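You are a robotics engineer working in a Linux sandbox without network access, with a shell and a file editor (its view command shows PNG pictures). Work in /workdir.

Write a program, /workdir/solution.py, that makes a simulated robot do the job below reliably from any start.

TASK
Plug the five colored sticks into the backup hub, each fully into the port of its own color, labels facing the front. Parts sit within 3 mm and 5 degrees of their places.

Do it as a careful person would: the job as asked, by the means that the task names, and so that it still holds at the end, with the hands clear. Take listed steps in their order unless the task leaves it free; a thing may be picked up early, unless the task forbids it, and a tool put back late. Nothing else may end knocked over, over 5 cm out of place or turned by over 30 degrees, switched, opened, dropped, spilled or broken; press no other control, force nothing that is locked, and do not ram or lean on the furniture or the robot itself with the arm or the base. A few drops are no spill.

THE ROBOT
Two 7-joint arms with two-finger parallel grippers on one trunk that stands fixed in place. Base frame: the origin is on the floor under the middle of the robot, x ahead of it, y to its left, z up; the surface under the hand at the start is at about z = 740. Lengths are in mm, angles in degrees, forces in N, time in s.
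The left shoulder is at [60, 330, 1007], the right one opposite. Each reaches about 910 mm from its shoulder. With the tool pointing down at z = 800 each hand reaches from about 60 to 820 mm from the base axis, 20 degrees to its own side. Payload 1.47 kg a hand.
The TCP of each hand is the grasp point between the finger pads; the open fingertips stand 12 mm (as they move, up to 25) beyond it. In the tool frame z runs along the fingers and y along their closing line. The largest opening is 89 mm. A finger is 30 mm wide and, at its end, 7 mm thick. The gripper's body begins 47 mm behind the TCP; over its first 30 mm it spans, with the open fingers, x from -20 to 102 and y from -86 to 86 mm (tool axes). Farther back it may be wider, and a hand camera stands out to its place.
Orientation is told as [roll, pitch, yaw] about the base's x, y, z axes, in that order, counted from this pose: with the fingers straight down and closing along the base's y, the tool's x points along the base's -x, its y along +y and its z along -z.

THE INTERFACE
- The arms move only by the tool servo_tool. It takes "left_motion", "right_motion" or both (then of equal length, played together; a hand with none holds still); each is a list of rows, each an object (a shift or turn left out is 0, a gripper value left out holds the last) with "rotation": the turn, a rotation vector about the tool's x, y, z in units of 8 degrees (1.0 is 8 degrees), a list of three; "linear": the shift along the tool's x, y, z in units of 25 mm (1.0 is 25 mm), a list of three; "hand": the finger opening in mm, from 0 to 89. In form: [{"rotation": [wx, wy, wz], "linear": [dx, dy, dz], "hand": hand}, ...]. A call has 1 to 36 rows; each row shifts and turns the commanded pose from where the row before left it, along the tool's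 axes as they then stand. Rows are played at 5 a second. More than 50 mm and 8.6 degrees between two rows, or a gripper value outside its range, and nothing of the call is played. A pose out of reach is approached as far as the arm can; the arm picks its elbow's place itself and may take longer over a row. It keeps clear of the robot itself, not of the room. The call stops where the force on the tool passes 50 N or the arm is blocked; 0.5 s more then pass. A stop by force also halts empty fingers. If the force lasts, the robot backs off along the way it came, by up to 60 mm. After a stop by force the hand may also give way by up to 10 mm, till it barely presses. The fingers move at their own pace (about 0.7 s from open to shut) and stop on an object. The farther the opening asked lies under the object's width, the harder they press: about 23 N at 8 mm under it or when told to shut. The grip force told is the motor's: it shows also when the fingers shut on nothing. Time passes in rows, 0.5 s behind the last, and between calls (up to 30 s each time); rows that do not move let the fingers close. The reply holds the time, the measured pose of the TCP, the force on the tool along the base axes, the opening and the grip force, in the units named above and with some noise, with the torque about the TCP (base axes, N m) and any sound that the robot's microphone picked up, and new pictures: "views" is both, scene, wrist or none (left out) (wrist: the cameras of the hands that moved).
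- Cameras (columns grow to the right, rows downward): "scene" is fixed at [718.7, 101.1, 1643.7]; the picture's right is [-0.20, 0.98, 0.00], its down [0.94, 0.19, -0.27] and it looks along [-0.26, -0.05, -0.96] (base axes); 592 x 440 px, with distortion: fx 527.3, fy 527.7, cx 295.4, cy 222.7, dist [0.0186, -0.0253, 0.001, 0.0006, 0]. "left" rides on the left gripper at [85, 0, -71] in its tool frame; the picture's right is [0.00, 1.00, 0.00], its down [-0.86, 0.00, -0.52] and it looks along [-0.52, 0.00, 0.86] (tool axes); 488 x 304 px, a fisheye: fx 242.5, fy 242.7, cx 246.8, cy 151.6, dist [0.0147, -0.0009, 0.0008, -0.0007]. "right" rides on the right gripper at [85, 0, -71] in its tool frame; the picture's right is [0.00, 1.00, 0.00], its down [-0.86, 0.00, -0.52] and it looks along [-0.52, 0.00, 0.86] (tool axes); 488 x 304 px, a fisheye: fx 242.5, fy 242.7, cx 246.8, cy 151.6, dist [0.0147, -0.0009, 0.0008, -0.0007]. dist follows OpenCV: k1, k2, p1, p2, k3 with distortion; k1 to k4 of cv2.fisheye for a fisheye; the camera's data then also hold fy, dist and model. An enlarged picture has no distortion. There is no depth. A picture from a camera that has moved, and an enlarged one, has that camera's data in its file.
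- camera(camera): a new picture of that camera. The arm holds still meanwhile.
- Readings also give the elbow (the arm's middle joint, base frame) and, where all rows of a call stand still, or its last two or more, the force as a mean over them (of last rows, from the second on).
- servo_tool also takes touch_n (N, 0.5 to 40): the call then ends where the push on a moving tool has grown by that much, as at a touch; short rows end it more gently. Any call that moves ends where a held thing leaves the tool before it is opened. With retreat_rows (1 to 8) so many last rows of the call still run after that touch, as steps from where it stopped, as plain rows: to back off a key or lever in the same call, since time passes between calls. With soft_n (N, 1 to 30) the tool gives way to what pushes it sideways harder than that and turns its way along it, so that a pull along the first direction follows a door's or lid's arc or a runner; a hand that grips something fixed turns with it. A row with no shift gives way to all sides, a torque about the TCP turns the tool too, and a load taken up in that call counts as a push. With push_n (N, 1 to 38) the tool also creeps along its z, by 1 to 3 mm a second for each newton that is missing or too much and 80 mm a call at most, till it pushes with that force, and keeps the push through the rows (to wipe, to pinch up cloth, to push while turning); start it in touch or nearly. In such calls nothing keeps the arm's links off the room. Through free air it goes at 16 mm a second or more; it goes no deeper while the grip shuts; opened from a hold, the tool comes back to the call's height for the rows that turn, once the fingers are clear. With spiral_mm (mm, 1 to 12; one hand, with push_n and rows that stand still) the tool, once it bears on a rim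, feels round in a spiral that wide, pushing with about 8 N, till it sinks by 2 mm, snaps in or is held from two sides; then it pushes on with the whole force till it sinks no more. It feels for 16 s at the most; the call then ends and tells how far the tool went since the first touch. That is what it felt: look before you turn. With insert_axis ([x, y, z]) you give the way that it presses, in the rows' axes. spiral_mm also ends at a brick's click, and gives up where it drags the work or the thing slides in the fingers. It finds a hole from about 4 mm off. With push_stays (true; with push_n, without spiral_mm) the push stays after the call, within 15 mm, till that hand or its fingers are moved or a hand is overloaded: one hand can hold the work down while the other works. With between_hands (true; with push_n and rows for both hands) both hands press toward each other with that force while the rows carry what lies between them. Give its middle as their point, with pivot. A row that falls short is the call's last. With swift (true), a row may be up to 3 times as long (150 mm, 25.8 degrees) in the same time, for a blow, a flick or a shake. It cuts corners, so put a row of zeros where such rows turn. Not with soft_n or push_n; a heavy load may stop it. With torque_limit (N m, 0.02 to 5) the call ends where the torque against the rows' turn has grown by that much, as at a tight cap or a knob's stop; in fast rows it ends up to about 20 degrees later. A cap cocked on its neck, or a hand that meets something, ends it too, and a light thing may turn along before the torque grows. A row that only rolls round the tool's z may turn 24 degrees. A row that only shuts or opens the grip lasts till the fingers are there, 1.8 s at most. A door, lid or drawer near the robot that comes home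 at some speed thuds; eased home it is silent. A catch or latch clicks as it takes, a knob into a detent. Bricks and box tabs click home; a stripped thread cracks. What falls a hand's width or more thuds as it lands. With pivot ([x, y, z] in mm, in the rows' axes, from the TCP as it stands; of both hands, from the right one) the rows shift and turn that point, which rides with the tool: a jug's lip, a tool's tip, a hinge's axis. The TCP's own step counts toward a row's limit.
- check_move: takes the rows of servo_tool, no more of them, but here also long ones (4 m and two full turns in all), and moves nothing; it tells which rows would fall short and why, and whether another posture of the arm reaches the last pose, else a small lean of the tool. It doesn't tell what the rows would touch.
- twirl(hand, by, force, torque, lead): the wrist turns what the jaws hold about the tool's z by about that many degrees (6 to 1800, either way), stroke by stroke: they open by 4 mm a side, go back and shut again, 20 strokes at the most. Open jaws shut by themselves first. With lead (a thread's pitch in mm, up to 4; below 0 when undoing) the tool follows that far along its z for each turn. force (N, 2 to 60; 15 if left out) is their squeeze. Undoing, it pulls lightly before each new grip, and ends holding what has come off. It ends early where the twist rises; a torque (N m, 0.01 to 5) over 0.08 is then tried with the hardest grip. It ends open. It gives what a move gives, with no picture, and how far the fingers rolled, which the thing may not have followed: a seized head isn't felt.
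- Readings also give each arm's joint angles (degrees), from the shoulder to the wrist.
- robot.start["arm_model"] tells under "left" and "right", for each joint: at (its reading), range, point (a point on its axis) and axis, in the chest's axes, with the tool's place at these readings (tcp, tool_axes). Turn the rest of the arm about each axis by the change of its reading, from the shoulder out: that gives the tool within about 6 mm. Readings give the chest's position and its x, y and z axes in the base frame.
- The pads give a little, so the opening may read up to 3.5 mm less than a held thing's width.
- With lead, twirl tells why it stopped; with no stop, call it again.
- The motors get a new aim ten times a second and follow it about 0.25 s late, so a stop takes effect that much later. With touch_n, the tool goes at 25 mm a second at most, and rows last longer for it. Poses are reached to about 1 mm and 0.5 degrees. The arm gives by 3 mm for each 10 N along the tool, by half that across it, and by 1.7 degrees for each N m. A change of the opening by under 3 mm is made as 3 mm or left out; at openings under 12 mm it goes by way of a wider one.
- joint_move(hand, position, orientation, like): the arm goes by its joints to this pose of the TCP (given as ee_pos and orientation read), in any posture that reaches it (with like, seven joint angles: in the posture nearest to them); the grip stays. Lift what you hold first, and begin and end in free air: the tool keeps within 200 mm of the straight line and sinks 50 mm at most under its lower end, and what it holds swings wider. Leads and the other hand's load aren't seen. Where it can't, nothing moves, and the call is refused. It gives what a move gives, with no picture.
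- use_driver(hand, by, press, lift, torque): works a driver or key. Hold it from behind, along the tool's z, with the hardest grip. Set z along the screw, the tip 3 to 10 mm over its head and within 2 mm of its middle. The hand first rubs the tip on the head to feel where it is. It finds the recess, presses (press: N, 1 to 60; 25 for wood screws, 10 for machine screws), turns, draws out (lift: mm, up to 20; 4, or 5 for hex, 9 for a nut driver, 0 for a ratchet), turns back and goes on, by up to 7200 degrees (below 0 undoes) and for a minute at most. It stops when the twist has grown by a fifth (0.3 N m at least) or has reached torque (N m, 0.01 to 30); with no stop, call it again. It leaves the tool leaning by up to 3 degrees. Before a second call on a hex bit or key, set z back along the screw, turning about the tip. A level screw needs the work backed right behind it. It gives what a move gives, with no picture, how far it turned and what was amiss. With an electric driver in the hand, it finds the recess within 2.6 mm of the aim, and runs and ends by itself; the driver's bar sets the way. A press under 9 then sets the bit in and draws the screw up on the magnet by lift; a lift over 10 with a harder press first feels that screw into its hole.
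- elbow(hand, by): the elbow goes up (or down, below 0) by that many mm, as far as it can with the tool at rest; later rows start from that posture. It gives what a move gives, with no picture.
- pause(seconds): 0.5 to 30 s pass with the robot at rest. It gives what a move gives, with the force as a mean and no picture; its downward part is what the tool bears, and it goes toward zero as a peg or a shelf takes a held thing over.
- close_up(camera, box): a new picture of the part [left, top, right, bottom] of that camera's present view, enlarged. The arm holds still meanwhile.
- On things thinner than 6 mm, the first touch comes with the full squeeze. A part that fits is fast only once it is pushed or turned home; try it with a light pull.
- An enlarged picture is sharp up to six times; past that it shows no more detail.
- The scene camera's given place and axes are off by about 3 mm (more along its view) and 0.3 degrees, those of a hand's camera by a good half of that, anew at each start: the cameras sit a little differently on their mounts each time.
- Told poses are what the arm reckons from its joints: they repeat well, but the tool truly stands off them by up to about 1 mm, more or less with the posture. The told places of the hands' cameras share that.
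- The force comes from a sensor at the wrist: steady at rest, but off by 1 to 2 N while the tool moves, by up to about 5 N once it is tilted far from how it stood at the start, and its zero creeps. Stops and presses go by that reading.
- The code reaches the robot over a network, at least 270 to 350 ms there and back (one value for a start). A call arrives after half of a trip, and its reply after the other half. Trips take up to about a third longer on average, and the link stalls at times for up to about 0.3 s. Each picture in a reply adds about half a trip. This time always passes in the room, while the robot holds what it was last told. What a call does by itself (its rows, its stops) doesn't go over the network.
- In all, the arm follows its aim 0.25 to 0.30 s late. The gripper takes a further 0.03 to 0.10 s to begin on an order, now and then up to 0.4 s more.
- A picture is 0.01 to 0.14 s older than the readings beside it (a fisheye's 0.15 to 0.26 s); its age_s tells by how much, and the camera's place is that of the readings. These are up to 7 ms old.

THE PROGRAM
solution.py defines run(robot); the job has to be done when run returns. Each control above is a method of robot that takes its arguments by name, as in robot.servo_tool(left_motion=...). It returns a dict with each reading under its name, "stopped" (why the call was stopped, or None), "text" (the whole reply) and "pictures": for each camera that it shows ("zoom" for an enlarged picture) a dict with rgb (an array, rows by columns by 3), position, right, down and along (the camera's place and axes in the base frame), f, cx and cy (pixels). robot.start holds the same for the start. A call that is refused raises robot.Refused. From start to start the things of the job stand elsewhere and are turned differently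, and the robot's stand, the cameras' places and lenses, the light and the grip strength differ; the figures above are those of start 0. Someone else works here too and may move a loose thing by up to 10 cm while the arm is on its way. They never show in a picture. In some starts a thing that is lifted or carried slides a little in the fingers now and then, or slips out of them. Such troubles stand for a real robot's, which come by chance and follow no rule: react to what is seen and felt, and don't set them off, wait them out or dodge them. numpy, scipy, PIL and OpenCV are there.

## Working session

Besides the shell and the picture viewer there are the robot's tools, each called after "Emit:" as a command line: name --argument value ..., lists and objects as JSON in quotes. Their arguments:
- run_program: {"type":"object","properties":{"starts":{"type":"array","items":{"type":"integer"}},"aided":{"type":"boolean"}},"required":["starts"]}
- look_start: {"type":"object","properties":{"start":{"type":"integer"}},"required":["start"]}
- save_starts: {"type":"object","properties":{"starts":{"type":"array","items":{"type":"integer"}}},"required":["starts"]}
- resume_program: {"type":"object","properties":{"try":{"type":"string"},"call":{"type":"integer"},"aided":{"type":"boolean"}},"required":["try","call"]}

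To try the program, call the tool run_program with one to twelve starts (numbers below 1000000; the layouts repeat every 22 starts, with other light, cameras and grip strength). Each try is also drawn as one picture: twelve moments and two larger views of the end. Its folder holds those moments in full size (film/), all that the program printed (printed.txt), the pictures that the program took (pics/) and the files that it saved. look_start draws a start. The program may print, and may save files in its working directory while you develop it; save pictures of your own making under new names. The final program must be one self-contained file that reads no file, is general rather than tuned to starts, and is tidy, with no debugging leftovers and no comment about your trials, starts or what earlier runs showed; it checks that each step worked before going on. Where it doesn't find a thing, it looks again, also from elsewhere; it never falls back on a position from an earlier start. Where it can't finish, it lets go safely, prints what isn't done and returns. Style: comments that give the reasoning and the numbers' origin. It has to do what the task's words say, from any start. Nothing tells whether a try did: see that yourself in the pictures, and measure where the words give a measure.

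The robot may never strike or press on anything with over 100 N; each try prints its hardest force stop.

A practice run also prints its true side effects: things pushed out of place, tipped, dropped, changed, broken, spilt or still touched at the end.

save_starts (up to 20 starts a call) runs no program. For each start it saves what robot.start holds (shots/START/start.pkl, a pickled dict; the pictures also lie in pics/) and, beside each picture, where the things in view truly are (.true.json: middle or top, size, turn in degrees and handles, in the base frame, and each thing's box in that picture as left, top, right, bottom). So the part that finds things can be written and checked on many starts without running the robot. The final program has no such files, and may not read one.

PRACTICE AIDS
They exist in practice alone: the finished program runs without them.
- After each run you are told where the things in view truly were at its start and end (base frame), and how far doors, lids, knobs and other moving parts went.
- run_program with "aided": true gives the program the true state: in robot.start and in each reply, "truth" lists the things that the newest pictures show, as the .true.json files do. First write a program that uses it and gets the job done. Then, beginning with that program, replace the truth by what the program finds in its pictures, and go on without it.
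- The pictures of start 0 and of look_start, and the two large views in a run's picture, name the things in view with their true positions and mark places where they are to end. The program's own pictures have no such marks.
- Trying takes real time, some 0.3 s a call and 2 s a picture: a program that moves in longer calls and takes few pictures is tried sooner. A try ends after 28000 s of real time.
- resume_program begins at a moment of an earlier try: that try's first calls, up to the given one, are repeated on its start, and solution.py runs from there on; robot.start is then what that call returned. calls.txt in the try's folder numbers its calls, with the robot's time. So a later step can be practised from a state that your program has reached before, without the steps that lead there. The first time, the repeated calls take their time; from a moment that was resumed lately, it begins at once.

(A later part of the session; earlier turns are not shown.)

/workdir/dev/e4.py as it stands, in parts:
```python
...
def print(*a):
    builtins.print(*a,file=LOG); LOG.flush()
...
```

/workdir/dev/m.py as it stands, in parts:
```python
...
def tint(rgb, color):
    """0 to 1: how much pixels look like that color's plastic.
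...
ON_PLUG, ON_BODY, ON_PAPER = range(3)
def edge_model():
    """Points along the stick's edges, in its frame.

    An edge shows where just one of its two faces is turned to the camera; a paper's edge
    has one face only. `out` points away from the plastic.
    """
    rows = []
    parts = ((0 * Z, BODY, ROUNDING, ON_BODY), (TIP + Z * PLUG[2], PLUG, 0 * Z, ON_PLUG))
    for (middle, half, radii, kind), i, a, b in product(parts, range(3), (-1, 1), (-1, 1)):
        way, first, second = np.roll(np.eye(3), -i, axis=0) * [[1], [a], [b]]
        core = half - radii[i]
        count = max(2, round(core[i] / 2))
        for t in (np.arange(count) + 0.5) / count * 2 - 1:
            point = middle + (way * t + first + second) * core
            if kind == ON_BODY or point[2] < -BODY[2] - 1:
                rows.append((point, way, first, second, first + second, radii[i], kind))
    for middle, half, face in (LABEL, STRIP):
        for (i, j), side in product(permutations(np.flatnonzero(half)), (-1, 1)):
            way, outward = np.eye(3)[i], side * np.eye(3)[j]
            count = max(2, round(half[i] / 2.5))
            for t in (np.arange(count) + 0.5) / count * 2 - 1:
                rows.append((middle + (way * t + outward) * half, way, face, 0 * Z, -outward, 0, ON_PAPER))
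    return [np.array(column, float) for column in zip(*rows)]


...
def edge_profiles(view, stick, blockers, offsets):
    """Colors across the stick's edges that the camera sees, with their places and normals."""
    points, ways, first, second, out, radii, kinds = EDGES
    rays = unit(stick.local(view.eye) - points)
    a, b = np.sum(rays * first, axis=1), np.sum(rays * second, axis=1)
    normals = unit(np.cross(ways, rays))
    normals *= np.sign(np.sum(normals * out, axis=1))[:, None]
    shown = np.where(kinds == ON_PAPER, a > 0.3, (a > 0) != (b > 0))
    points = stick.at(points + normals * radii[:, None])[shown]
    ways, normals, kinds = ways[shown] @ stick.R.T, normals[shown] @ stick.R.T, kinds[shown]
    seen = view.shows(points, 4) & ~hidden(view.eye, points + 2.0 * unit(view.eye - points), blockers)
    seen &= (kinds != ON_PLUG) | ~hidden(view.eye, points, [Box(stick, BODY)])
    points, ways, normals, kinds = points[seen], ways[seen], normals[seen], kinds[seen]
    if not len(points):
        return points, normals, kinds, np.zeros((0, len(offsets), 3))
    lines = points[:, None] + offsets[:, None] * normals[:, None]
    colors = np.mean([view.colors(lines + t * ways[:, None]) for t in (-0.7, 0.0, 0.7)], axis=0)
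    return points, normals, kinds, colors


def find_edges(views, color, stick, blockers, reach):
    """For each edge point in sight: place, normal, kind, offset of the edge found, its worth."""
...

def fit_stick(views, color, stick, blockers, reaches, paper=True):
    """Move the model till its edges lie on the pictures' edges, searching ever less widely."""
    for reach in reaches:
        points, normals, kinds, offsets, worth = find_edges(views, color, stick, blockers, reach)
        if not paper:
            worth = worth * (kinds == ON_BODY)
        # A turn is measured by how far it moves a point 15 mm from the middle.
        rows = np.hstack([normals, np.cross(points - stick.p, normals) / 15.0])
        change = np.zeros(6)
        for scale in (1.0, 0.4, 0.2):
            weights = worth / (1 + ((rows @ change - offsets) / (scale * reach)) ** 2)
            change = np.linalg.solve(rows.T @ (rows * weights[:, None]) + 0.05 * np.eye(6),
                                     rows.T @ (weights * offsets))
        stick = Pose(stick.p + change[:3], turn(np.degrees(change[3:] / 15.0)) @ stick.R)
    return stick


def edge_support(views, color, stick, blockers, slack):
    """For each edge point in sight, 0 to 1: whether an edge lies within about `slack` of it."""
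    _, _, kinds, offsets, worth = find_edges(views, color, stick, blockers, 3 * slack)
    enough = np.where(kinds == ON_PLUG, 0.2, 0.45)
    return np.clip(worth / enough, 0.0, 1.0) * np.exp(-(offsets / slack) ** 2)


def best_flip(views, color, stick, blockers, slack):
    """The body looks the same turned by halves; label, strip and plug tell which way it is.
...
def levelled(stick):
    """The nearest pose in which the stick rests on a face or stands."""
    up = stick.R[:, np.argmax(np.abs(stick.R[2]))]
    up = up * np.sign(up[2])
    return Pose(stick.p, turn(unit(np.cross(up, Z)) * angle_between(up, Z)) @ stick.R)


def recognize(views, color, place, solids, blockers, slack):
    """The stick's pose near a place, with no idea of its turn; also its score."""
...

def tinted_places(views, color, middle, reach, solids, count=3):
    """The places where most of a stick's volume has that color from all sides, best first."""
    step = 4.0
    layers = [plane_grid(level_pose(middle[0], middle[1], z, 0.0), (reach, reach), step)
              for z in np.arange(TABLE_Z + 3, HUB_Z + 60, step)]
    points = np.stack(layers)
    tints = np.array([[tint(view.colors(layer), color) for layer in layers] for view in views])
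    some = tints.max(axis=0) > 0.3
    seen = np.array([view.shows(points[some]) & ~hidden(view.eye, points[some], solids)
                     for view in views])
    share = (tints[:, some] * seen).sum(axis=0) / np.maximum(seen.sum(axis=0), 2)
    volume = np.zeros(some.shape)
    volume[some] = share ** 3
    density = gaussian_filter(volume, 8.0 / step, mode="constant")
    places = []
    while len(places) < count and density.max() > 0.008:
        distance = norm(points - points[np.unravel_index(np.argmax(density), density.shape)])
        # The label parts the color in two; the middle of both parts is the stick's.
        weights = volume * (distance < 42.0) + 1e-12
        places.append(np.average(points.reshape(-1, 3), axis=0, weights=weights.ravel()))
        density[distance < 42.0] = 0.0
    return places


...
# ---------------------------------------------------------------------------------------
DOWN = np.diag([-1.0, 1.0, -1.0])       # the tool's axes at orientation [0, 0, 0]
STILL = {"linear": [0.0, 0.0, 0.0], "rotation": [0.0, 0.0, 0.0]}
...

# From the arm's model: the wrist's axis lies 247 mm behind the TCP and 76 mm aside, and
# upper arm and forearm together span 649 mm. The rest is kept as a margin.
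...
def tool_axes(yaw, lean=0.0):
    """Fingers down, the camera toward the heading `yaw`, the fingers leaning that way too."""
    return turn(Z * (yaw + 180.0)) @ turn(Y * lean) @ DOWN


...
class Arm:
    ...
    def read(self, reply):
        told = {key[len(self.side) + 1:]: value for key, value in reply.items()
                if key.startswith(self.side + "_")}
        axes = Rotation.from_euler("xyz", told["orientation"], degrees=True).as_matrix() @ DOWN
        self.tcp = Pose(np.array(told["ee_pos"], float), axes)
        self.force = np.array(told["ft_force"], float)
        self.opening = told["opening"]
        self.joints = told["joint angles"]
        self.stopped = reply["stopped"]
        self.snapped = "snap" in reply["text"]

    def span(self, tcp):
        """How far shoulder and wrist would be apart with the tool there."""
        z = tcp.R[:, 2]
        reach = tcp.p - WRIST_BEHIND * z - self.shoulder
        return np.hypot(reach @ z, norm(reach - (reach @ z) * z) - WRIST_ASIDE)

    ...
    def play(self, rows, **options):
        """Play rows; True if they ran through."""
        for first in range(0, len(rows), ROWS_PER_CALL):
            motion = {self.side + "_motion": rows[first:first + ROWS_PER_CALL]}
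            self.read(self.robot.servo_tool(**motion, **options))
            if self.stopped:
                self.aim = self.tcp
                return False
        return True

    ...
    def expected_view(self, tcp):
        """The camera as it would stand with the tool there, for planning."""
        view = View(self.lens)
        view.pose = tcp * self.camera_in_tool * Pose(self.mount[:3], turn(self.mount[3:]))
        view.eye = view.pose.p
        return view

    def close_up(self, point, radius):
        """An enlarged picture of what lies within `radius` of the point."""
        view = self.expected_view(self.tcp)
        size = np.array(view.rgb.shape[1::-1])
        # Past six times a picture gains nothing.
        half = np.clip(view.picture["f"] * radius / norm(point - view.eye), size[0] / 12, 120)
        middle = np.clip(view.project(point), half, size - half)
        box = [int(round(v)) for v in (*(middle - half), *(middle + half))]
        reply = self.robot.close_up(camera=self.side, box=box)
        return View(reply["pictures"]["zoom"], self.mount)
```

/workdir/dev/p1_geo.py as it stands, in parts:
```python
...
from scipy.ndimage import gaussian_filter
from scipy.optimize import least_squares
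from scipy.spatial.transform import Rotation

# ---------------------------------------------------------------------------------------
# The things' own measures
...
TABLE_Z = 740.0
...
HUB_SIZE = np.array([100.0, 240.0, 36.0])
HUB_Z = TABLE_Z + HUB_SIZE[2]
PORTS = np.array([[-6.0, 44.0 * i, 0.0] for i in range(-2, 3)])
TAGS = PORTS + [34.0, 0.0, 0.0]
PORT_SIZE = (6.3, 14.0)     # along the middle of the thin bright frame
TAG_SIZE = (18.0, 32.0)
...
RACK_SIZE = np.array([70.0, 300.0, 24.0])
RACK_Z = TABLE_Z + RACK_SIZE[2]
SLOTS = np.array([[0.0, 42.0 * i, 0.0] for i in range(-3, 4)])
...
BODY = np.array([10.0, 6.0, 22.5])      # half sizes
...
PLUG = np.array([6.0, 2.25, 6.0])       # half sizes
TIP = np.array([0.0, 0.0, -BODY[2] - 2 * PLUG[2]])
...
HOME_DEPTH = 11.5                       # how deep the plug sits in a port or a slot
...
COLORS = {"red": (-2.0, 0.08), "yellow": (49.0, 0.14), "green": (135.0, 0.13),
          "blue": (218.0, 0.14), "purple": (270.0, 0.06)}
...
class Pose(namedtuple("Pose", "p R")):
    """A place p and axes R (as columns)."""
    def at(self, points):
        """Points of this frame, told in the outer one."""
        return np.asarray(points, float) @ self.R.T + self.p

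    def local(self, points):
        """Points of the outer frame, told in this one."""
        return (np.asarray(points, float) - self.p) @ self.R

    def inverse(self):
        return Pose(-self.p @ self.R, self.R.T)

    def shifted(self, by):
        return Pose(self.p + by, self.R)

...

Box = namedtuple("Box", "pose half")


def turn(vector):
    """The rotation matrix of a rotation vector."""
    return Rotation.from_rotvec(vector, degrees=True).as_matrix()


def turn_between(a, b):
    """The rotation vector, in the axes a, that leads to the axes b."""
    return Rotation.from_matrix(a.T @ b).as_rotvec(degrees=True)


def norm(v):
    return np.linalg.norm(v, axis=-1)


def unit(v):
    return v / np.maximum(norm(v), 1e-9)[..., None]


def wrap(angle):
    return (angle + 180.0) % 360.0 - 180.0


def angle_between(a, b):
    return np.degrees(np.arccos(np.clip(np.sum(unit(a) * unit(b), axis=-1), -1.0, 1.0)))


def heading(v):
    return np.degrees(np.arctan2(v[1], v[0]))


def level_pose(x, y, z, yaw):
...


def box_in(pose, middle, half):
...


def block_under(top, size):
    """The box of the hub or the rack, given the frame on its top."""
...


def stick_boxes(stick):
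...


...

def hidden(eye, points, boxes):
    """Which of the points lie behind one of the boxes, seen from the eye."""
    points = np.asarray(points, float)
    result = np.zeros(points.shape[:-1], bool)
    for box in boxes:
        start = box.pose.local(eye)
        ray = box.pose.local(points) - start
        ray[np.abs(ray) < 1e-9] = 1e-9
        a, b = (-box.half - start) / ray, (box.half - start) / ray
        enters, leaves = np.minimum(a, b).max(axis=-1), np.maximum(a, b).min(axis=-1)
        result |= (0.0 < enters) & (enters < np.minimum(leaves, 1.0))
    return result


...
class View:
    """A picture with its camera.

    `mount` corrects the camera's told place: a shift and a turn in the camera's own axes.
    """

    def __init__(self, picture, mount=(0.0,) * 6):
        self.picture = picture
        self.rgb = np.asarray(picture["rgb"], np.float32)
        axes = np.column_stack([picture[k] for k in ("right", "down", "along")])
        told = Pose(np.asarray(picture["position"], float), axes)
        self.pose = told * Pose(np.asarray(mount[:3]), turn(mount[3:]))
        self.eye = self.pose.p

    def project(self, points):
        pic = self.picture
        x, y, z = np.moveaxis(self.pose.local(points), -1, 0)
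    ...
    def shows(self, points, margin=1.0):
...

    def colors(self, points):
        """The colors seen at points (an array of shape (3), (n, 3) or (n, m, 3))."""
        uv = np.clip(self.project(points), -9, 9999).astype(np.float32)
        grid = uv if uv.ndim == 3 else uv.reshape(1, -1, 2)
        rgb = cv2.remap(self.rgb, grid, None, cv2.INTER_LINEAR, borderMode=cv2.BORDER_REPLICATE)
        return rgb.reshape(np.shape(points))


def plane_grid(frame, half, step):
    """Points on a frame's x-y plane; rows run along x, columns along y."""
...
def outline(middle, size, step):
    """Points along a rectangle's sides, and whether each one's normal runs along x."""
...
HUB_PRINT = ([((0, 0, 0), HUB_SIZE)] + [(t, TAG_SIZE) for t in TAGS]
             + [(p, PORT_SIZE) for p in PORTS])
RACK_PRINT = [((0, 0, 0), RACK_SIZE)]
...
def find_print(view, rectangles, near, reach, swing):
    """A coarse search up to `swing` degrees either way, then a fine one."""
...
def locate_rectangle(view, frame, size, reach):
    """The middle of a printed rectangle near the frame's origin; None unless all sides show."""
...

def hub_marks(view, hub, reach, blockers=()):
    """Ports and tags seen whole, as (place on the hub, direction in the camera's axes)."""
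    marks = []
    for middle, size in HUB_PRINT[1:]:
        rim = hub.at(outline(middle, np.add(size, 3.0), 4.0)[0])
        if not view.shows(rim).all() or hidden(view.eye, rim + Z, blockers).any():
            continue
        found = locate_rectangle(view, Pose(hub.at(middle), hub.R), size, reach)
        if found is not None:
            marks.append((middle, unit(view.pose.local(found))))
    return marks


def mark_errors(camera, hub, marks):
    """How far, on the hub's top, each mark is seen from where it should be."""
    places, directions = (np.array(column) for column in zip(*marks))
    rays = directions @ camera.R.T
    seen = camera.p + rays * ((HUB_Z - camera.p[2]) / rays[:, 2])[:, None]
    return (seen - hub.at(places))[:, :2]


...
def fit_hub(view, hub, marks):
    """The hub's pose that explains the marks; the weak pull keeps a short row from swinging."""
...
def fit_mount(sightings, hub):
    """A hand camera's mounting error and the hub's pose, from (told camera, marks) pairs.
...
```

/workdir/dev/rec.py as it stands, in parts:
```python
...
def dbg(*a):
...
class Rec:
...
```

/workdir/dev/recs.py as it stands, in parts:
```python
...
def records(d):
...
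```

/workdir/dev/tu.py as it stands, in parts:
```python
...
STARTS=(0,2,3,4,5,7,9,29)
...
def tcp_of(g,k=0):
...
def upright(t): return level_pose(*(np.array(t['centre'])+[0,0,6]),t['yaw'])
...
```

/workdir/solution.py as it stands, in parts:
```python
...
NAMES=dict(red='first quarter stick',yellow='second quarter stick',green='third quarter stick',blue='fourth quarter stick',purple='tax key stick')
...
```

```bash
cd /workdir/dev; python - <<'E'
s=open('p1_geo.py').read()
a=s.index('def hidden('); b=s.index('# ------',a)
s=s[:a]+'''def stacked(boxes):
    """Middles, axes and half sizes of boxes, as arrays."""
    return (np.array([box.pose.p for box in boxes]), np.array([box.pose.R for box in boxes]),
            np.array([box.half for box in boxes]))


def hidden(eye, points, boxes):
    """Which of the points (n, 3) lie in or behind one of the boxes, seen from the eye."""
    if not boxes:
        return np.zeros(len(points), bool)
    middles, axes, halves = stacked(boxes)
    start, halves = (eye - middles)[:, None] @ axes, halves[:, None]
    rays = (points - eye) @ axes
    rays[np.abs(rays) < 1e-9] = 1e-9
    a, b = (-halves - start) / rays, (halves - start) / rays
    enters, leaves = np.minimum(a, b).max(axis=-1), np.maximum(a, b).min(axis=-1)
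    return np.any((0.0 < enters) & (enters < np.minimum(leaves, 1.0)), axis=0)


def clearance(boxes, others):
    """The narrowest gap between two sets of boxes, by separating axes; 0 or less if they meet."""
    (p, a, a_half), (q, b, b_half) = stacked(boxes), stacked(others)
    # Pairs whose enclosing balls are far apart need no closer look.
    i, j = np.nonzero(norm(p[:, None] - q) - norm(a_half)[:, None] - norm(b_half) < ROOMY)
    if not len(i):
        return ROOMY
    a_rows, b_rows = a[i].transpose(0, 2, 1), b[j].transpose(0, 2, 1)
    crossed = unit(np.cross(a_rows[:, :, None], b_rows[:, None]).reshape(-1, 9, 3))
    axes = np.concatenate([a_rows, b_rows, crossed], axis=1)
    gaps = (np.abs(axes @ (q[j] - p[i])[..., None]) - np.abs(axes @ a[i]) @ a_half[i][..., None]
            - np.abs(axes @ b[j]) @ b_half[j][..., None])
    return min(ROOMY, gaps.max(axis=1).min())


def between(a, b, share):
    """The pose that lies that share of the way from a to b."""
    return Pose(a.p + (b.p - a.p) * share, a.R @ turn(turn_between(a.R, b.R) * share))


def apart(a, b):
    """The distance and the angle between two poses."""
    return norm(a.p - b.p), norm(turn_between(a.R, b.R))


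'''+s[b:]
s=s.replace('''Box = namedtuple("Box", "pose half")
''','''Box = namedtuple("Box", "pose half")
TABLE = Box(Pose(np.array([600.0, 0.0, TABLE_Z - 50.0]), np.eye(3)), np.array([900.0, 900.0, 50.0]))
ROOMY = 60.0    # gaps wider than this are all alike
''')
s=s.replace('''    `mount` corrects the camera's told place: a shift and a turn in the camera's own axes.
    """

    def __init__(self, picture, mount=(0.0,) * 6):
        self.picture = picture
''','''    `mount` (a shift and a turn in the camera's axes) and `bias` (a shift in the base's) correct
    the camera's told place. `blockers` are the parts of the hand that carries the camera.
    """

    def __init__(self, picture, mount=(0.0,) * 6, bias=0.0, blockers=()):
        self.picture, self.blockers = picture, list(blockers)
''').replace('''told = Pose(np.asarray(picture["position"], float), axes)''','''told = Pose(np.asarray(picture["position"], float) + bias, axes)''')
s=s.replace('''    def colors(self, points):''','''    def sees(self, points, blockers):
        return self.shows(points, 3) & ~hidden(self.eye, points, blockers + self.blockers)

    def colors(self, points):''')
a=s.index('def hub_marks('); b=s.index('def mark_errors')
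s=s[:a]+'''def sees_mark(view, hub, middle, size, blockers):
    rim = outline(middle, np.add(size, 3.0), 4.0)[0]
    return view.sees(hub.at(rim + Z), blockers).all()


def hub_marks(view, hub, reach, blockers):
    """Ports and tags seen whole, as (place on the hub, direction in the camera's axes)."""
    marks = []
    for middle, size in HUB_PRINT[1:]:
        if sees_mark(view, hub, middle, size, blockers):
            found = locate_rectangle(view, Pose(hub.at(middle), hub.R), size, reach)
            if found is not None:
                marks.append((middle, unit(view.pose.local(found))))
    return marks


'''+s[b:]
open('p1_geo.py','w').write(s)

s=open('p2_stick.py').read()
s=s.replace('''    seen = view.shows(points, 4) & ~hidden(view.eye, points + 2.0 * unit(view.eye - points), blockers)
''','''    # An edge that rests on something must not count as hidden by it.
    seen = view.sees(points + 2.0 * unit(view.eye - points), blockers)
''')
s=s.replace('''    seen = np.array([view.shows(points[some]) & ~hidden(view.eye, points[some], solids)
                     for view in views])''','''    seen = np.array([view.sees(points[some], blockers) for view in views])''').replace('def tinted_places(views, color, middle, reach, solids, count=3)','def tinted_places(views, color, middle, reach, blockers, count=3)')
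a=s.index('def fit_stick('); b=s.index('def edge_support')
s=s[:a]+'''def fit_stick(views, color, stick, blockers, reaches, paper=True, free=(1,) * 6):
    """Move the model till its edges lie on the pictures' edges, searching ever less widely.

    `free` tells along and about which of its own axes the stick may move.
    """
    for reach in reaches:
        points, normals, kinds, offsets, worth = find_edges(views, color, stick, blockers, reach)
        if not paper:
            worth = worth * (kinds == ON_BODY)
        # A turn is measured by how far it moves a point 15 mm from the middle.
        normals = normals @ stick.R
        rows = np.hstack([normals, np.cross(stick.local(points), normals) / 15.0]) * free
        change = np.zeros(6)
        for scale in (1.0, 0.4, 0.2):
            weights = worth / (1 + ((rows @ change - offsets) / (scale * reach)) ** 2)
            change = np.linalg.solve(rows.T @ (rows * weights[:, None]) + 0.05 * np.eye(6),
                                     rows.T @ (weights * offsets))
        stick = stick * Pose(change[:3], turn(np.degrees(change[3:] / 15.0)))
    return stick


'''+s[b:]
s=s.replace('count = max(2, round(core[i] / 2))','count = max(3, round(core[i] / 2))').replace('count = max(2, round(half[i] / 2.5))','count = max(3, round(half[i] / 2.5))')
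s=s.replace('''def tinted_places(''','''def certain(views, color, stick, blockers, slack):
    """Whether the pictures really show that stick there.

    Any dark line can lend a model some edges; only the stick has its color inside them.
    """
    support = edge_support(views, color, stick, blockers, slack)
    _, _, kinds, offsets, worth = find_edges(views, color, stick, blockers, 3 * slack)
    colored = (kinds != ON_PLUG) & (worth > 0.25) & (np.abs(offsets) < 2 * slack)
    dbg('    certain', color, len(support), support.mean() if len(support) else 0, colored.mean() if len(support) else 0)  #D
    return len(support) >= 45 and support.mean() > 0.38 and colored.mean() > 0.2


def fit_in_fingers(view, color, stick):
    """Where a stick held by its faces really is, given where it should be; None if unclear.

    It can only have moved in the plane of the pads: mostly down, and turned if it met something.
    """
    def rated(guess):
        return np.sum(edge_support([view], color, guess, [], 0.7) - 0.3)

    def fitted(slide, tilt):
        top = stick * Pose(Z * (BODY[2] - slide), turn(Y * tilt))
        guess = top * Pose(-Z * BODY[2], np.eye(3))
        return fit_stick([view], color, guess, [], (2.0, 1.2, 1.0), free=(1, 0, 1, 0, 1, 0))

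    slid = [stick.shifted(-stick.R[:, 2] * slide) for slide in np.arange(-2.0, 28.0, 0.5)]
    slid = fit_stick([view], color, max(slid, key=rated), [], (1.0, 1.0), free=(0, 0, 1, 0, 0, 0))
    turned = max((fitted(slide, tilt) for slide in range(0, 28, 3) for tilt in range(-24, 25, 8)),
                 key=rated)
    # One picture tells little of the distance, so a turn has to earn its place.
    best = turned if rated(turned) > 1.25 * max(rated(slid), 0.0) + 1.5 else slid
    support = edge_support([view], color, best, [], 0.7)
    dbg('    fingers', color, 'slid %.1f %.1f' % (-stick.local(slid.p)[2], rated(slid)), 'turned', stick.local(turned.p), turn_between(stick.R, turned.R)[1].round(1), '%.1f' % rated(turned), 'n', len(support), 'mean %.2f' % support.mean())  #D
    return best if len(support) >= 8 and support.mean() > 0.35 else None


def tinted_places(''')
open('p2_stick.py','w').write(s)
E
cat > p3_arm.py <<'E'


# ---------------------------------------------------------------------------------------
# One arm with its gripper and camera
# ---------------------------------------------------------------------------------------
DOWN = np.diag([-1.0, 1.0, -1.0])       # the tool's axes at orientation [0, 0, 0]
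STILL = {"linear": [0.0, 0.0, 0.0], "rotation": [0.0, 0.0, 0.0]}
ROW_MM, ROW_DEGREES, ROWS_PER_CALL = 25.0, 8.0, 36
WIDE = 89.0

# From the arm's model: the wrist's axis lies 247 mm behind the TCP and 76 mm aside, and
# upper arm and forearm together span 649 mm. The rest is kept as a margin.
WRIST_BEHIND, WRIST_ASIDE, SPAN = 247.0, 76.0, 634.0
# With the camera ahead, these joint angles leave every joint near the middle of its range.
# The last joint goes to 175, and the arm's own bearing takes up to about 60 of that.
EASY_JOINTS, TWIST = [0.0, -26.0, 0.0, 136.0, 0.0, 70.0, 0.0], 105.0


class Mishap(Exception):
    """A step's check failed."""


def require(condition, otherwise):
    if not condition:
        raise Mishap(otherwise)


def tool_axes(yaw, lean=0.0):
    """Fingers down, the camera toward the heading `yaw`, the fingers leaning that way too."""
    return turn(Z * (yaw + 180.0)) @ turn(Y * lean) @ DOWN


def backed(tcp, by):
    return tcp.shifted(-tcp.R[:, 2] * by)


def fingertips(opening):
    """How far the tips stand beyond the TCP: the links swing them from 12 to 25 as they shut."""
    return 25.0 - 13.0 * (opening / WIDE) ** 2.5


def gripper_boxes(tcp, opening):
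    """The gripper as boxes: housing, wrist and camera; pads, their backing bars and links."""
    tip, inner = fingertips(opening), opening / 2
    boxes = [box_in(tcp, [0, 0, -72], [26, 54, 27]), box_in(tcp, [-5, 0, -165], [52, 56, 85]),
             box_in(tcp, [88, 0, -82], [20, 20, 24])]
    for side in (-1, 1):
        boxes += [box_in(tcp, [0, side * (inner + 3.5), tip - 20], [15, 3.5, 20]),
                  box_in(tcp, [0, side * (inner + 10.5), tip - 24], [8.5, 3.5, 17]),
                  box_in(tcp, [0, side * (inner + 13), tip - 47], [15, 12, 8]),
                  box_in(tcp, [0, side * (inner + 27), tip - 66], [15, 25, 13])]
    return boxes


class Arm:
    def __init__(self, robot, side):
        self.robot, self.side = robot, side
        self.sign = 1.0 if side == "left" else -1.0
        self.shoulder = np.array([60.0, 330.0 * self.sign, 1007.0])
        # Off to its own side and high: out of the scene camera's and the other arm's way.
        self.parking = Pose(np.array([400.0, self.shoulder[1], 1000.0]), tool_axes(0.0))
        self.mount, self.bias = np.zeros(6), np.zeros(3)
        self.held = None        # the pose of the stick in the tool's frame
        self.read(robot.start)
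        self.aim = self.tcp     # the commanded pose, from which the next row starts
        self.lens = robot.start["pictures"][side]
        self.camera_in_tool = self.tcp.inverse() * View(self.lens).pose

    def read(self, reply):
        told = {key[len(self.side) + 1:]: value for key, value in reply.items()
                if key.startswith(self.side + "_")}
        axes = Rotation.from_euler("xyz", told["orientation"], degrees=True).as_matrix() @ DOWN
        self.tcp = Pose(np.array(told["ee_pos"], float) + self.bias, axes)
        self.opening = told["opening"]
        self.cut_short = bool(reply["stopped"]) or "out of reach" in reply["text"]
        self.snapped = "snap" in reply["text"]
        self.force = np.array(told["ft_force"], float); self.joints = told["joint angles"]  #D
        if self.cut_short and 'as much as was asked' not in reply['text']: dbg('    STOP', self.side, self.tcp.p, self.opening, [l[:150] for l in reply['text'].split('\n') if 'stopped' in l or 'reach' in l])  #D

    def span(self, tcp):
        """How far shoulder and wrist would be apart with the tool there."""
        z = tcp.R[:, 2]
        reach = tcp.p - WRIST_BEHIND * z - self.shoulder
        return np.hypot(reach @ z, norm(reach - (reach @ z) * z) - WRIST_ASIDE)

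    def reaches(self, *poses):
        return all(self.span(tcp) <= SPAN and angle_between(tcp.R[:, 2], -Z) <= 62.0
                   and abs(turn_between(tool_axes(0.0), tcp.R)[2]) <= TWIST for tcp in poses)

    def boxes(self, tcp=None):
        """The hand and what it holds, as they stand or with the tool at `tcp`."""
        tcp = tcp or self.tcp
        load = [] if self.held is None else stick_boxes(tcp * self.held)
        return gripper_boxes(tcp, self.opening) + load

    # ---- moving

    def play(self, rows, **options):
        """Play rows; True if they ran through."""
        for first in range(0, len(rows), ROWS_PER_CALL):
            motion = {self.side + "_motion": rows[first:first + ROWS_PER_CALL]}
            self.read(self.robot.servo_tool(**motion, **options))
            if self.cut_short:
                self.aim = self.tcp
                return False
        return True

    def move(self, *goals, step=40.0, **options):
        """Go in straight lines through the goals, `step` mm a row; True if it got there."""
        rows = []
        for start, goal in zip((self.aim, *goals), goals):
            rotation = turn_between(start.R, goal.R)
            count = int(np.ceil(max(norm(goal.p - start.p) / step, norm(rotation) / ROW_DEGREES)))
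            for k in range(count):
                shift = (goal.p - start.p) @ between(start, goal, k / count).R
                rows.append({"linear": (shift / count / ROW_MM).tolist(),
                             "rotation": (rotation / count / ROW_DEGREES).tolist()})
        if not self.play(rows, **options):
            return False
        distance, angle = apart(self.tcp, goals[-1])
        arrived = distance < 5.0 and angle < 3.0
        self.aim = goals[-1] if arrived else self.tcp
        if not arrived: dbg('    NOT ARRIVED', self.side, distance, angle)  #D
        return arrived

    def travel(self, goal, obstacles):
        """Go straight if the way is clear, else up, across and down, as low as can be."""
        def room(tcp):
            return clearance(self.boxes(tcp), obstacles)

        def clear(path):
            for a, b in zip(path, path[1:]):
                count = int(max(np.divide(apart(a, b), (10.0, 5.0)))) + 1
                if any(room(between(a, b, (k + 1) / count)) < margin for k in range(count)):
                    return False
            return True

        start = self.aim
        margin = min(12.0, room(start), room(goal)) - 1.0
        top = max(start.p[2], goal.p[2])
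        for height in (None, top, top + 20.0, top + 45.0, top + 80.0, top + 120.0):
            path = [tcp.shifted(Z * ((height or tcp.p[2]) - tcp.p[2])) for tcp in (start, goal)]
            if apart(start, goal)[1] > 125.0:
                # The short way round could run into the last joint's limit.
                path.insert(1, Pose((path[0].p + path[1].p) / 2, tool_axes(0.0, 12.0)))
            if clear([start, *path, goal]):
                break
        else: dbg('    NO CLEAR PATH', start.p, goal.p, margin)  #D
        # A stick is carried at 125 mm/s, an empty hand goes at 200.
        arrived = self.move(*path, goal, step=40.0 if self.held is None else 25.0)
        self.check_load()
        require(arrived, f"the {self.side} hand did not get to its place")

    def home_in(self, goal):
        """Take out the millimetre by which a pose is missed. Returns the shift that does it."""
        error = goal.p - self.tcp.p
        if norm(error) > 0.4:
            self.move(self.aim.shifted(error))
        return self.aim.p - goal.p

    def press(self, force, way, **options):
        """Push along a way for a second, which is time enough for the force to build up."""
        self.play([STILL] * 5, push_n=force, insert_axis=(way @ self.tcp.R).tolist(), **options)
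        self.aim = self.tcp

    def set_opening(self, opening):
        if abs(opening - self.opening) > 1.0:
            self.play([dict(STILL, hand=float(opening))])

    def check_load(self):
        # No way across a stick is under 12 mm, and the pads give by 3.5 at most.
        require(self.held is None or self.opening > 8.0, "the stick slipped out of the fingers")

    def swing_to_parking(self):
        """Go by the joints, which also unwinds them; from free air only."""
        angles = Rotation.from_matrix(self.parking.R @ DOWN).as_euler("xyz", degrees=True)
        try:
            self.read(self.robot.joint_move(hand=self.side, position=self.parking.p.tolist(),
                                            orientation=angles.tolist(), like=EASY_JOINTS))
            self.aim = self.tcp
        except self.robot.Refused:
            self.move(self.parking)

    def parked(self):
        return max(apart(self.tcp, self.parking)) < 10.0

    # ---- looking

    def view(self):
        reply = self.robot.camera(camera=self.side)
        return View(reply["pictures"][self.side], self.mount, self.bias,
                    gripper_boxes(self.tcp, self.opening))

    def expected_view(self, tcp):
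        """The camera as it would stand with the tool there, for planning."""
        view = View(self.lens, blockers=self.boxes(tcp))
        view.pose = tcp * self.camera_in_tool * Pose(self.mount[:3], turn(self.mount[3:]))
        view.eye = view.pose.p
        return view

    def close_up(self, point, radius):
        """An enlarged picture of what lies within `radius` of the point."""
        view = self.expected_view(self.tcp)
        size = np.array(view.rgb.shape[1::-1])
        # Past six times a picture gains nothing.
        half = np.clip(view.picture["f"] * radius / norm(point - view.eye), size[0] / 12, 120)
        middle = np.clip(view.project(point), half, size - half)
        box = [int(round(v)) for v in (*(middle - half), *(middle + half))]
        reply = self.robot.close_up(camera=self.side, box=box)
        return View(reply["pictures"]["zoom"], self.mount, self.bias, view.blockers)

    def lookouts(self, target):
        """Tool poses from which the camera sees a place from up to four sides.

        At 30 degrees from above, the plastic keeps its color; from straight above it glares.
        With the camera 235 mm over the table the fingers pass over all that stands there.
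        """
        poses = []
        for slants in np.array([(0, -30), (30, 0), (0, 30), (-28, 0)]):
            for share, extra in product((1.0, 0.7, 0.4), (12.0, 20.0, 27.0)):
                eye = np.append(target[:2], TABLE_Z + 235.0)
                eye[:2] -= (eye[2] - target[2]) * np.tan(np.radians(slants * share))
                axes = tool_axes(0.0, slants[0] * share + extra)
                tcp = Pose(eye - axes @ self.camera_in_tool.p, axes)
                if self.reaches(tcp):
                    poses.append(tcp)
                    break
        if len(poses) < 3:
            # Far out, look from nearer by, with the hand leaning more.
            for side in (-70.0, 70.0):
                axes = tool_axes(0.0, 50.0)
                eye = np.array([target[0] - 170.0, target[1] + side, TABLE_Z + 245.0])
                poses.append(Pose(eye - axes @ self.camera_in_tool.p, axes))
        return [tcp for tcp in poses if self.reaches(tcp)]
E
cat > p4_plan.py <<'E'


# ---------------------------------------------------------------------------------------
# Choosing a grip
# ---------------------------------------------------------------------------------------
# The tool's pose in the stick's frame, the stick's width between the pads, the opening on the
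# way in, and a cost: how much less sure this grip is than the best.
Grip = namedtuple("Grip", "tcp width opening cost")
APPROACH = 45.0     # from this far back the open fingers go in straight; they are 40 long
MARGIN = 2.0        # pictures place a stick to about 0.7 mm, and the arm is off by about 1


def top_grips():
    """Grips by the broad faces from the top end: the ones with which a stick is plugged in.

    At a height of 16 the pads hold the upper 31 mm and leave the lower end in the camera's
    sight. The higher ones leave room for the other hand. Leaning lengthens the arm's reach.
    """
    return [Grip(Pose(Z * height, tool_axes(yaw, lean)), 2 * BODY[1], 2 * BODY[1] + 10.0,
                 abs(lean - 6.0) * (1.0 if lean >= 0 else 1.5) + 3.0 * (height - 16.0))
            for yaw, lean, height in product((0, 180), range(-18, 43, 6), (16.0, 22.0, 26.0, 30.0))]


def side_grips():
    """All other grips that hold enough of a stick: by its faces, its edges or its ends."""
    grips = []
    for axis, angle, sign in product(range(3), range(0, 360, 15), (-1, 1)):
        closing = np.eye(3)[axis] * sign
        along = turn(closing * angle) @ np.roll(np.abs(closing), 1)
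        axes = np.column_stack([np.cross(closing, along), closing, along])
        # By the ends, one pad has only the plug's tip to press on.
        by_ends = axis == 2
        half = PLUG if by_ends else BODY
        middle = -Z * PLUG[2] * by_ends
        width = 2 * BODY[axis] + 2 * PLUG[2] * by_ends
        face = np.array(list(product(np.linspace(-0.95, 0.95, 14), repeat=2)))
        face = (np.insert(face, axis, 0.0, axis=1) * half) @ axes
        area = 4 * np.prod(np.delete(half, axis))
        for deep, aside in product((10, 7, 3, 0, -4, -9, -14), (0, -7, 7, -14, 14, -19, 19)):
            touched = area * np.mean((face[:, 2] < deep) & (np.abs(face[:, 0] - aside) < 15.0))
            if touched >= (35.0 if by_ends else 110.0):
                tcp = Pose(middle + axes @ [aside, 0.0, deep - fingertips(width)], axes)
                cost = 40.0 * by_ends + 25.0 * (1.0 - min(touched / 260.0, 1.0)) * (not by_ends)
                grips += [Grip(tcp, width, width + 10.0, cost + 0.2 * abs(aside)),
                          Grip(tcp, width, width + 6.0, cost + 0.2 * abs(aside) + 25.0)]
    return grips


TOP_GRIPS, SIDE_GRIPS = top_grips(), side_grips()


def grip_room(tcp, grip, obstacles):
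    """The narrowest gap that the hand leaves, going in open and shutting."""
    room = clearance(gripper_boxes(tcp, grip.opening) + gripper_boxes(tcp, grip.width), obstacles)
    if room < MARGIN:
        return room
    way_in = [box for by in (12.0, 28.0, APPROACH)
              for box in gripper_boxes(backed(tcp, by), grip.opening)]
    return min(room, clearance(way_in, obstacles))


def can_take(arm, stick, grip, obstacles):
    tcp = stick * grip.tcp
    return (arm.reaches(tcp, tcp.shifted(Z * 40.0), backed(tcp, APPROACH))
            and grip_room(tcp, grip, obstacles) >= MARGIN)


def by_cost(arms, stick, grips):
    """Pairs of arm and grip that come from above, the surest first."""
    def cost(pair):
        arm, grip = pair
        tcp = stick * grip.tcp
        return (grip.cost + 0.4 * angle_between(tcp.R[:, 2], -Z)
                + 0.4 * max(0.0, arm.span(tcp) - 590.0) + 3.0 * arm.parked())
    from_above = [grip for grip in grips if stick.R[2] @ grip.tcp.R[:, 2] < -0.55]
    return sorted(product(arms, from_above), key=cost)


def meeting_pose(giver, grip, place):
    """The stick's pose for passing it on: both hands lean alike, each from its own side."""
    wrist = -grip.tcp.R[:, 2]
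    up, across = unit(wrist + Z), unit(wrist - Z) * giver.sign
    return Pose(place, np.array([np.cross(across, up), across, up]))


def plan_direct(arms, stick, home, obstacles):
    """An arm and a grip that do for both taking the stick and plugging it in, or None."""
    for arm, grip in by_cost(arms, stick, TOP_GRIPS):
        if can_take(arm, home, grip, obstacles) and can_take(arm, stick, grip, obstacles):
            return arm, grip
    return None


def plan_taking_over(taker, stick, home, giver_boxes, obstacles):
    """The grip for taking the stick from the other hand and plugging it in, or None."""
    for grip in sorted(TOP_GRIPS, key=lambda grip: grip.cost):
        if can_take(taker, stick, grip, giver_boxes) and can_take(taker, home, grip, obstacles):
            return grip
    return None


def plan_passing(arms, stick, home, place, obstacles):
    """For a fallen stick: an arm and a grip by the lower end that leave the top to the other."""
    # Pads that reach past the body's middle leave the other hand too little to hold.
    low = [grip for grip in SIDE_GRIPS if grip.width <= 2 * BODY[0]
           and -0.3 < grip.tcp.R[2, 2] < 0.6 and grip.tcp.at(Z * 20.0)[2] < -10.0]
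    for giver, grip in by_cost(arms, stick, low):
        meeting = meeting_pose(giver, grip, place)
        if giver.reaches(meeting * grip.tcp) and can_take(giver, stick, grip, obstacles):
            taker = next(arm for arm in arms if arm is not giver)
            # Two arms differ by more than one arm errs: keep 1.5 mm more.
            boxes = [Box(box.pose, box.half + 1.5)
                     for box in gripper_boxes(meeting * grip.tcp, grip.width)]
            if plan_taking_over(taker, meeting, home, boxes, obstacles):
                return giver, grip
    return None


def plan_lifting(arms, stick, obstacles):
    """Any arm and grip that get the stick out of where it is, or None."""
    return next(((arm, grip) for arm, grip in by_cost(arms, stick, SIDE_GRIPS)
                 if can_take(arm, stick, grip, obstacles)), None)
E
cat > p5_job.py <<'E'


# ---------------------------------------------------------------------------------------
# The job
# ---------------------------------------------------------------------------------------
TRIES_PER_ROUND, ROUNDS = 7, 3
# A port takes the plug's first half at about 8 N and snaps at about 15. The hub lies loose,
# so no more is used than that needs.
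TOUCH_N, FEEL_N, PUSH_N = 5.0, 10.0, 24.0
IN_MOUTH = 3.2      # the port's chamfer is 1.5 deep; deeper than twice that, the plug is in


def standing_in(block, place, yaw):
    """The pose of a stick that sits fully in a slot or port."""
    return block * Pose(place - TIP - Z * HOME_DEPTH, turn(Z * yaw))


class Job:
    def __init__(self, robot):
        self.robot = robot
        self.arms = [Arm(robot, "left"), Arm(robot, "right")]
        self.hub = self.rack = None
        self.scene_errors = {}  # how the scene camera misplaces the hub and the rack
        self.ports = {}         # color: the number of its port
        self.other_slots = []   # slots that may hold sticks which are not ours
        self.sticks = {}        # color: where that stick is, or was last
        self.lost = set()       # colors that have to be looked for
        self.done = set()

    # ---- what stands where

    def solids(self):
        blocks = ((self.hub, HUB_SIZE), (self.rack, RACK_SIZE))
        return [TABLE] + [block_under(top, size) for top, size in blocks if top is not None]

    def obstacles(self, but=None):
        """All that stands on the table, but for the stick of one color."""
        sticks = [standing_in(self.rack, SLOTS[slot], 0.0) for slot in self.other_slots]
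        sticks += [stick for color, stick in self.sticks.items()
                   if color != but and color not in self.lost]
        return self.solids() + [box for stick in sticks for box in stick_boxes(stick)]

    def other(self, arm):
        return self.arms[1 - self.arms.index(arm)]

    def around(self, arm, but=None):
        return self.obstacles(but) + gripper_boxes(self.other(arm).tcp, self.other(arm).opening)

    def home(self, color):
        """The stick's pose at the end: in its port, the label toward the hub's front."""
        return standing_in(self.hub, PORTS[self.ports[color]], -90.0)

    def in_its_port(self, color, stick):
        """How far the stick stands out from home, if it is in its port the right way round."""
        home = self.home(color)
        x, y, z = home.local(stick.p)
        fits = np.hypot(x, y) < 3.0 and z < HOME_DEPTH - IN_MOUTH and apart(home, stick)[1] < 10.0
        return z if fits else None

    def set_block(self, name, top):
        """Note a new pose of the hub or the rack; what stands in it or lies on it goes along."""
        old, size = getattr(self, name), HUB_SIZE if name == "hub" else RACK_SIZE
        for color, stick in self.sticks.items():
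            if np.all(np.abs(old.local(stick.p)[:2]) < size[:2] / 2):
                self.sticks[color] = top * old.inverse() * stick
        setattr(self, name, top)

    def free_place(self):
        """A place on the bare table that both hands reach with ease."""
        places = [np.array([x, y, TABLE_Z]) for x, y in product((390, 330, 450), (0, -90, 90))]
        probe = np.array([50.0, 50.0, 20.0])
        return max(places, key=lambda p: clearance([Box(Pose(p, np.eye(3)), probe)],
                                                   self.obstacles()[1:]))

    def park(self, arm, color=None):
        if not arm.parked():
            arm.travel(arm.parking, self.around(arm, color))

    def use(self, arm):
        self.park(self.other(arm))
        return arm

    def nearest_arm(self, place):
        return min(self.arms, key=lambda arm: norm(arm.shoulder - place))

    # ---- looking round

    def look_for_block(self, view, name):
        """The hub or the rack in a picture of the whole table, or None."""
        # A true match meets edges along half the hub's print and most of the rack's outline.
        pattern, z, enough = ((HUB_PRINT, HUB_Z, 0.33) if name == "hub" else
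                              (RACK_PRINT, RACK_Z, 0.6))
        for swing in (12.0, 180.0):
            top, score = find_print(view, pattern, level_pose(620, 0, z, 0), (280, 340), swing)
            dbg('  block', name, top.p, round(heading(top.R[:, 0]), 1), round(score, 2))  #D
            if score > enough:
                return top
        return None

    def locate_blocks(self, color=None):
        """Find the hub and the rack with the scene camera, or else with a hand's."""
        for arm in self.arms:
            self.park(arm, color)
        scene = View(self.robot.camera(camera="scene")["pictures"]["scene"])
        for name in ("hub", "rack"):
            top = self.look_for_block(scene, name)
            if top is not None:
                self.seen_in_scene = {**getattr(self, "seen_in_scene", {}), name: top}
                top = self.scene_errors.get(name, level_pose(0, 0, 0, 0)) * top
            for arm, x in product(self.arms, (420.0, 540.0)):
                if top is None and arm.held is None:
                    lookout = Pose(np.array([x, 110.0 * arm.sign, 960.0]), tool_axes(0.0, 30.0))
                    arm.travel(lookout, self.around(arm))
                    top = self.look_for_block(arm.view(), name)
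                    self.park(arm)
            require(top is not None, f"the {name} was not found")
            self.set_block(name, top)

    def calibrate(self, arm):
        """Measure the hand camera's mounting on the hub's print. Returns the hub and the views."""
        sightings, pictures = [], []
        for yaw, lean in ((-90, 0), (0, 0), (90, 0), (-45, 15), (45, 15)):
            # The fingertips stay 15 mm over any stick in the rack.
            tcp = Pose(self.hub.at([8.0, 0.0, 75.0]), tool_axes(yaw, lean))
            if len(sightings) == 3 or not arm.reaches(tcp):
                continue
            arm.travel(tcp, self.around(arm))
            view = arm.view()
            hub, _ = find_print(view, HUB_PRINT, self.hub, (20, 20), 5.0)
            marks = hub_marks(view, hub, 3.5, [])
            dbg('  cal', arm.side, yaw, hub.p, round(_, 2), len(marks))  #D
            if len(marks) >= 3:
                sightings.append((view.pose, marks))
                pictures.append(view)
        require(len(sightings) >= 2, f"the {arm.side} camera did not find the hub's print")
        mount, hub, error = fit_mount(sightings, hub)
        dbg('  mount', arm.side, mount, hub.p, round(heading(hub.R[:, 0]), 2), round(error, 2))  #D
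        require(error < 0.5, f"the {arm.side} camera's views of the hub disagree")
        arm.mount = mount
        return hub, [View(view.picture, mount, blockers=view.blockers) for view in pictures]

    def read_tags(self, hub, views):
        """Give each color the port whose tag shows it best."""
        def shown(color, tag):
            points = plane_grid(Pose(hub.at(tag), hub.R), (7.0, 14.0), 2.0).reshape(-1, 3)
            tints = [tint(view.colors(points), color)[view.sees(points + Z, [])] for view in views]
            return np.mean(np.concatenate(tints + [[0.0]]))
        table = np.array([[shown(color, tag) for tag in TAGS] for color in COLORS])
        rows, ports = linear_sum_assignment(table, maximize=True)
        dbg('  tags', ports, table[rows, ports], np.sort(table.ravel())[-6].round(2))  #D
        require(np.sort(table[rows, ports])[1] > 0.15, "the tags' colors could not be read")
        self.ports = dict(zip(COLORS, ports))

    def read_rack(self, views):
        """Tell which stick stands in which slot, and which way its label faces."""
        found = [find_print(view, RACK_PRINT, self.rack, (12, 12), 2.5) for view in views]
        rack, score = max(found, key=lambda result: result[1])
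        dbg('  rack', rack.p, round(heading(rack.R[:, 0]), 1), round(score, 2), 'from', self.rack.p)  #D
        if score > 0.5:
            self.rack = rack
        stands = [standing_in(self.rack, slot, 0.0) for slot in SLOTS]
        upper_half = np.array(list(product((-7, 0, 7), (-4, 4), (8, 15, 21))), float)

        def shown(color, slot):
            others = [Box(stand, BODY) for k, stand in enumerate(stands) if k != slot]
            points = stands[slot].at(upper_half)
            tints = [tint(view.colors(points), color)[view.sees(points, others)] for view in views]
            return np.mean(np.concatenate(tints + [[0.0]]))
        table = np.array([[shown(color, slot) for slot in range(len(SLOTS))] for color in COLORS])
        rows, slots = linear_sum_assignment(table, maximize=True)
        dbg('  slots', slots, table[rows, slots], np.sort(table.ravel())[-6].round(2))  #D
        self.other_slots = list(range(len(SLOTS)))
        for color, slot, share in zip(COLORS, slots, table[rows, slots]):
            if share < 0.12:
                continue
            others = self.solids() + [Box(s, BODY) for k, s in enumerate(stands) if k != slot]
            ways = [fit_stick(views, color, standing_in(self.rack, SLOTS[slot], yaw), others,
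                              (4, 3), free=(1, 1, 0, 0, 0, 0)) for yaw in (0.0, 180.0)]
            self.sticks[color] = max(ways, key=lambda way: np.sum(
                edge_support(views, color, way, others, 1.0) - 0.35))
            self.other_slots.remove(slot)
        self.lost = set(COLORS) - set(self.sticks)

    def survey(self):
        """Learn the table: hub, rack, the cameras' mountings, the tags and the slots."""
        for arm in self.arms:
            arm.swing_to_parking()
            arm.set_opening(2 * BODY[1] + 10.0)
            arm.mount, arm.bias = np.zeros(6), np.zeros(3)
        self.sticks, self.scene_errors = {}, {}
        self.locate_blocks()
        self.other_slots = list(range(len(SLOTS)))
        rack_views = []
        for arm in self.arms:
            hub, views = self.calibrate(self.use(arm))
            if not rack_views:
                self.read_tags(hub, views)
                self.rack = self.rack.shifted(hub.p - self.hub.p)
                self.hub = hub
            # Each arm is off in its own way; the hub makes them agree.
            arm.bias = self.hub.p - hub.p
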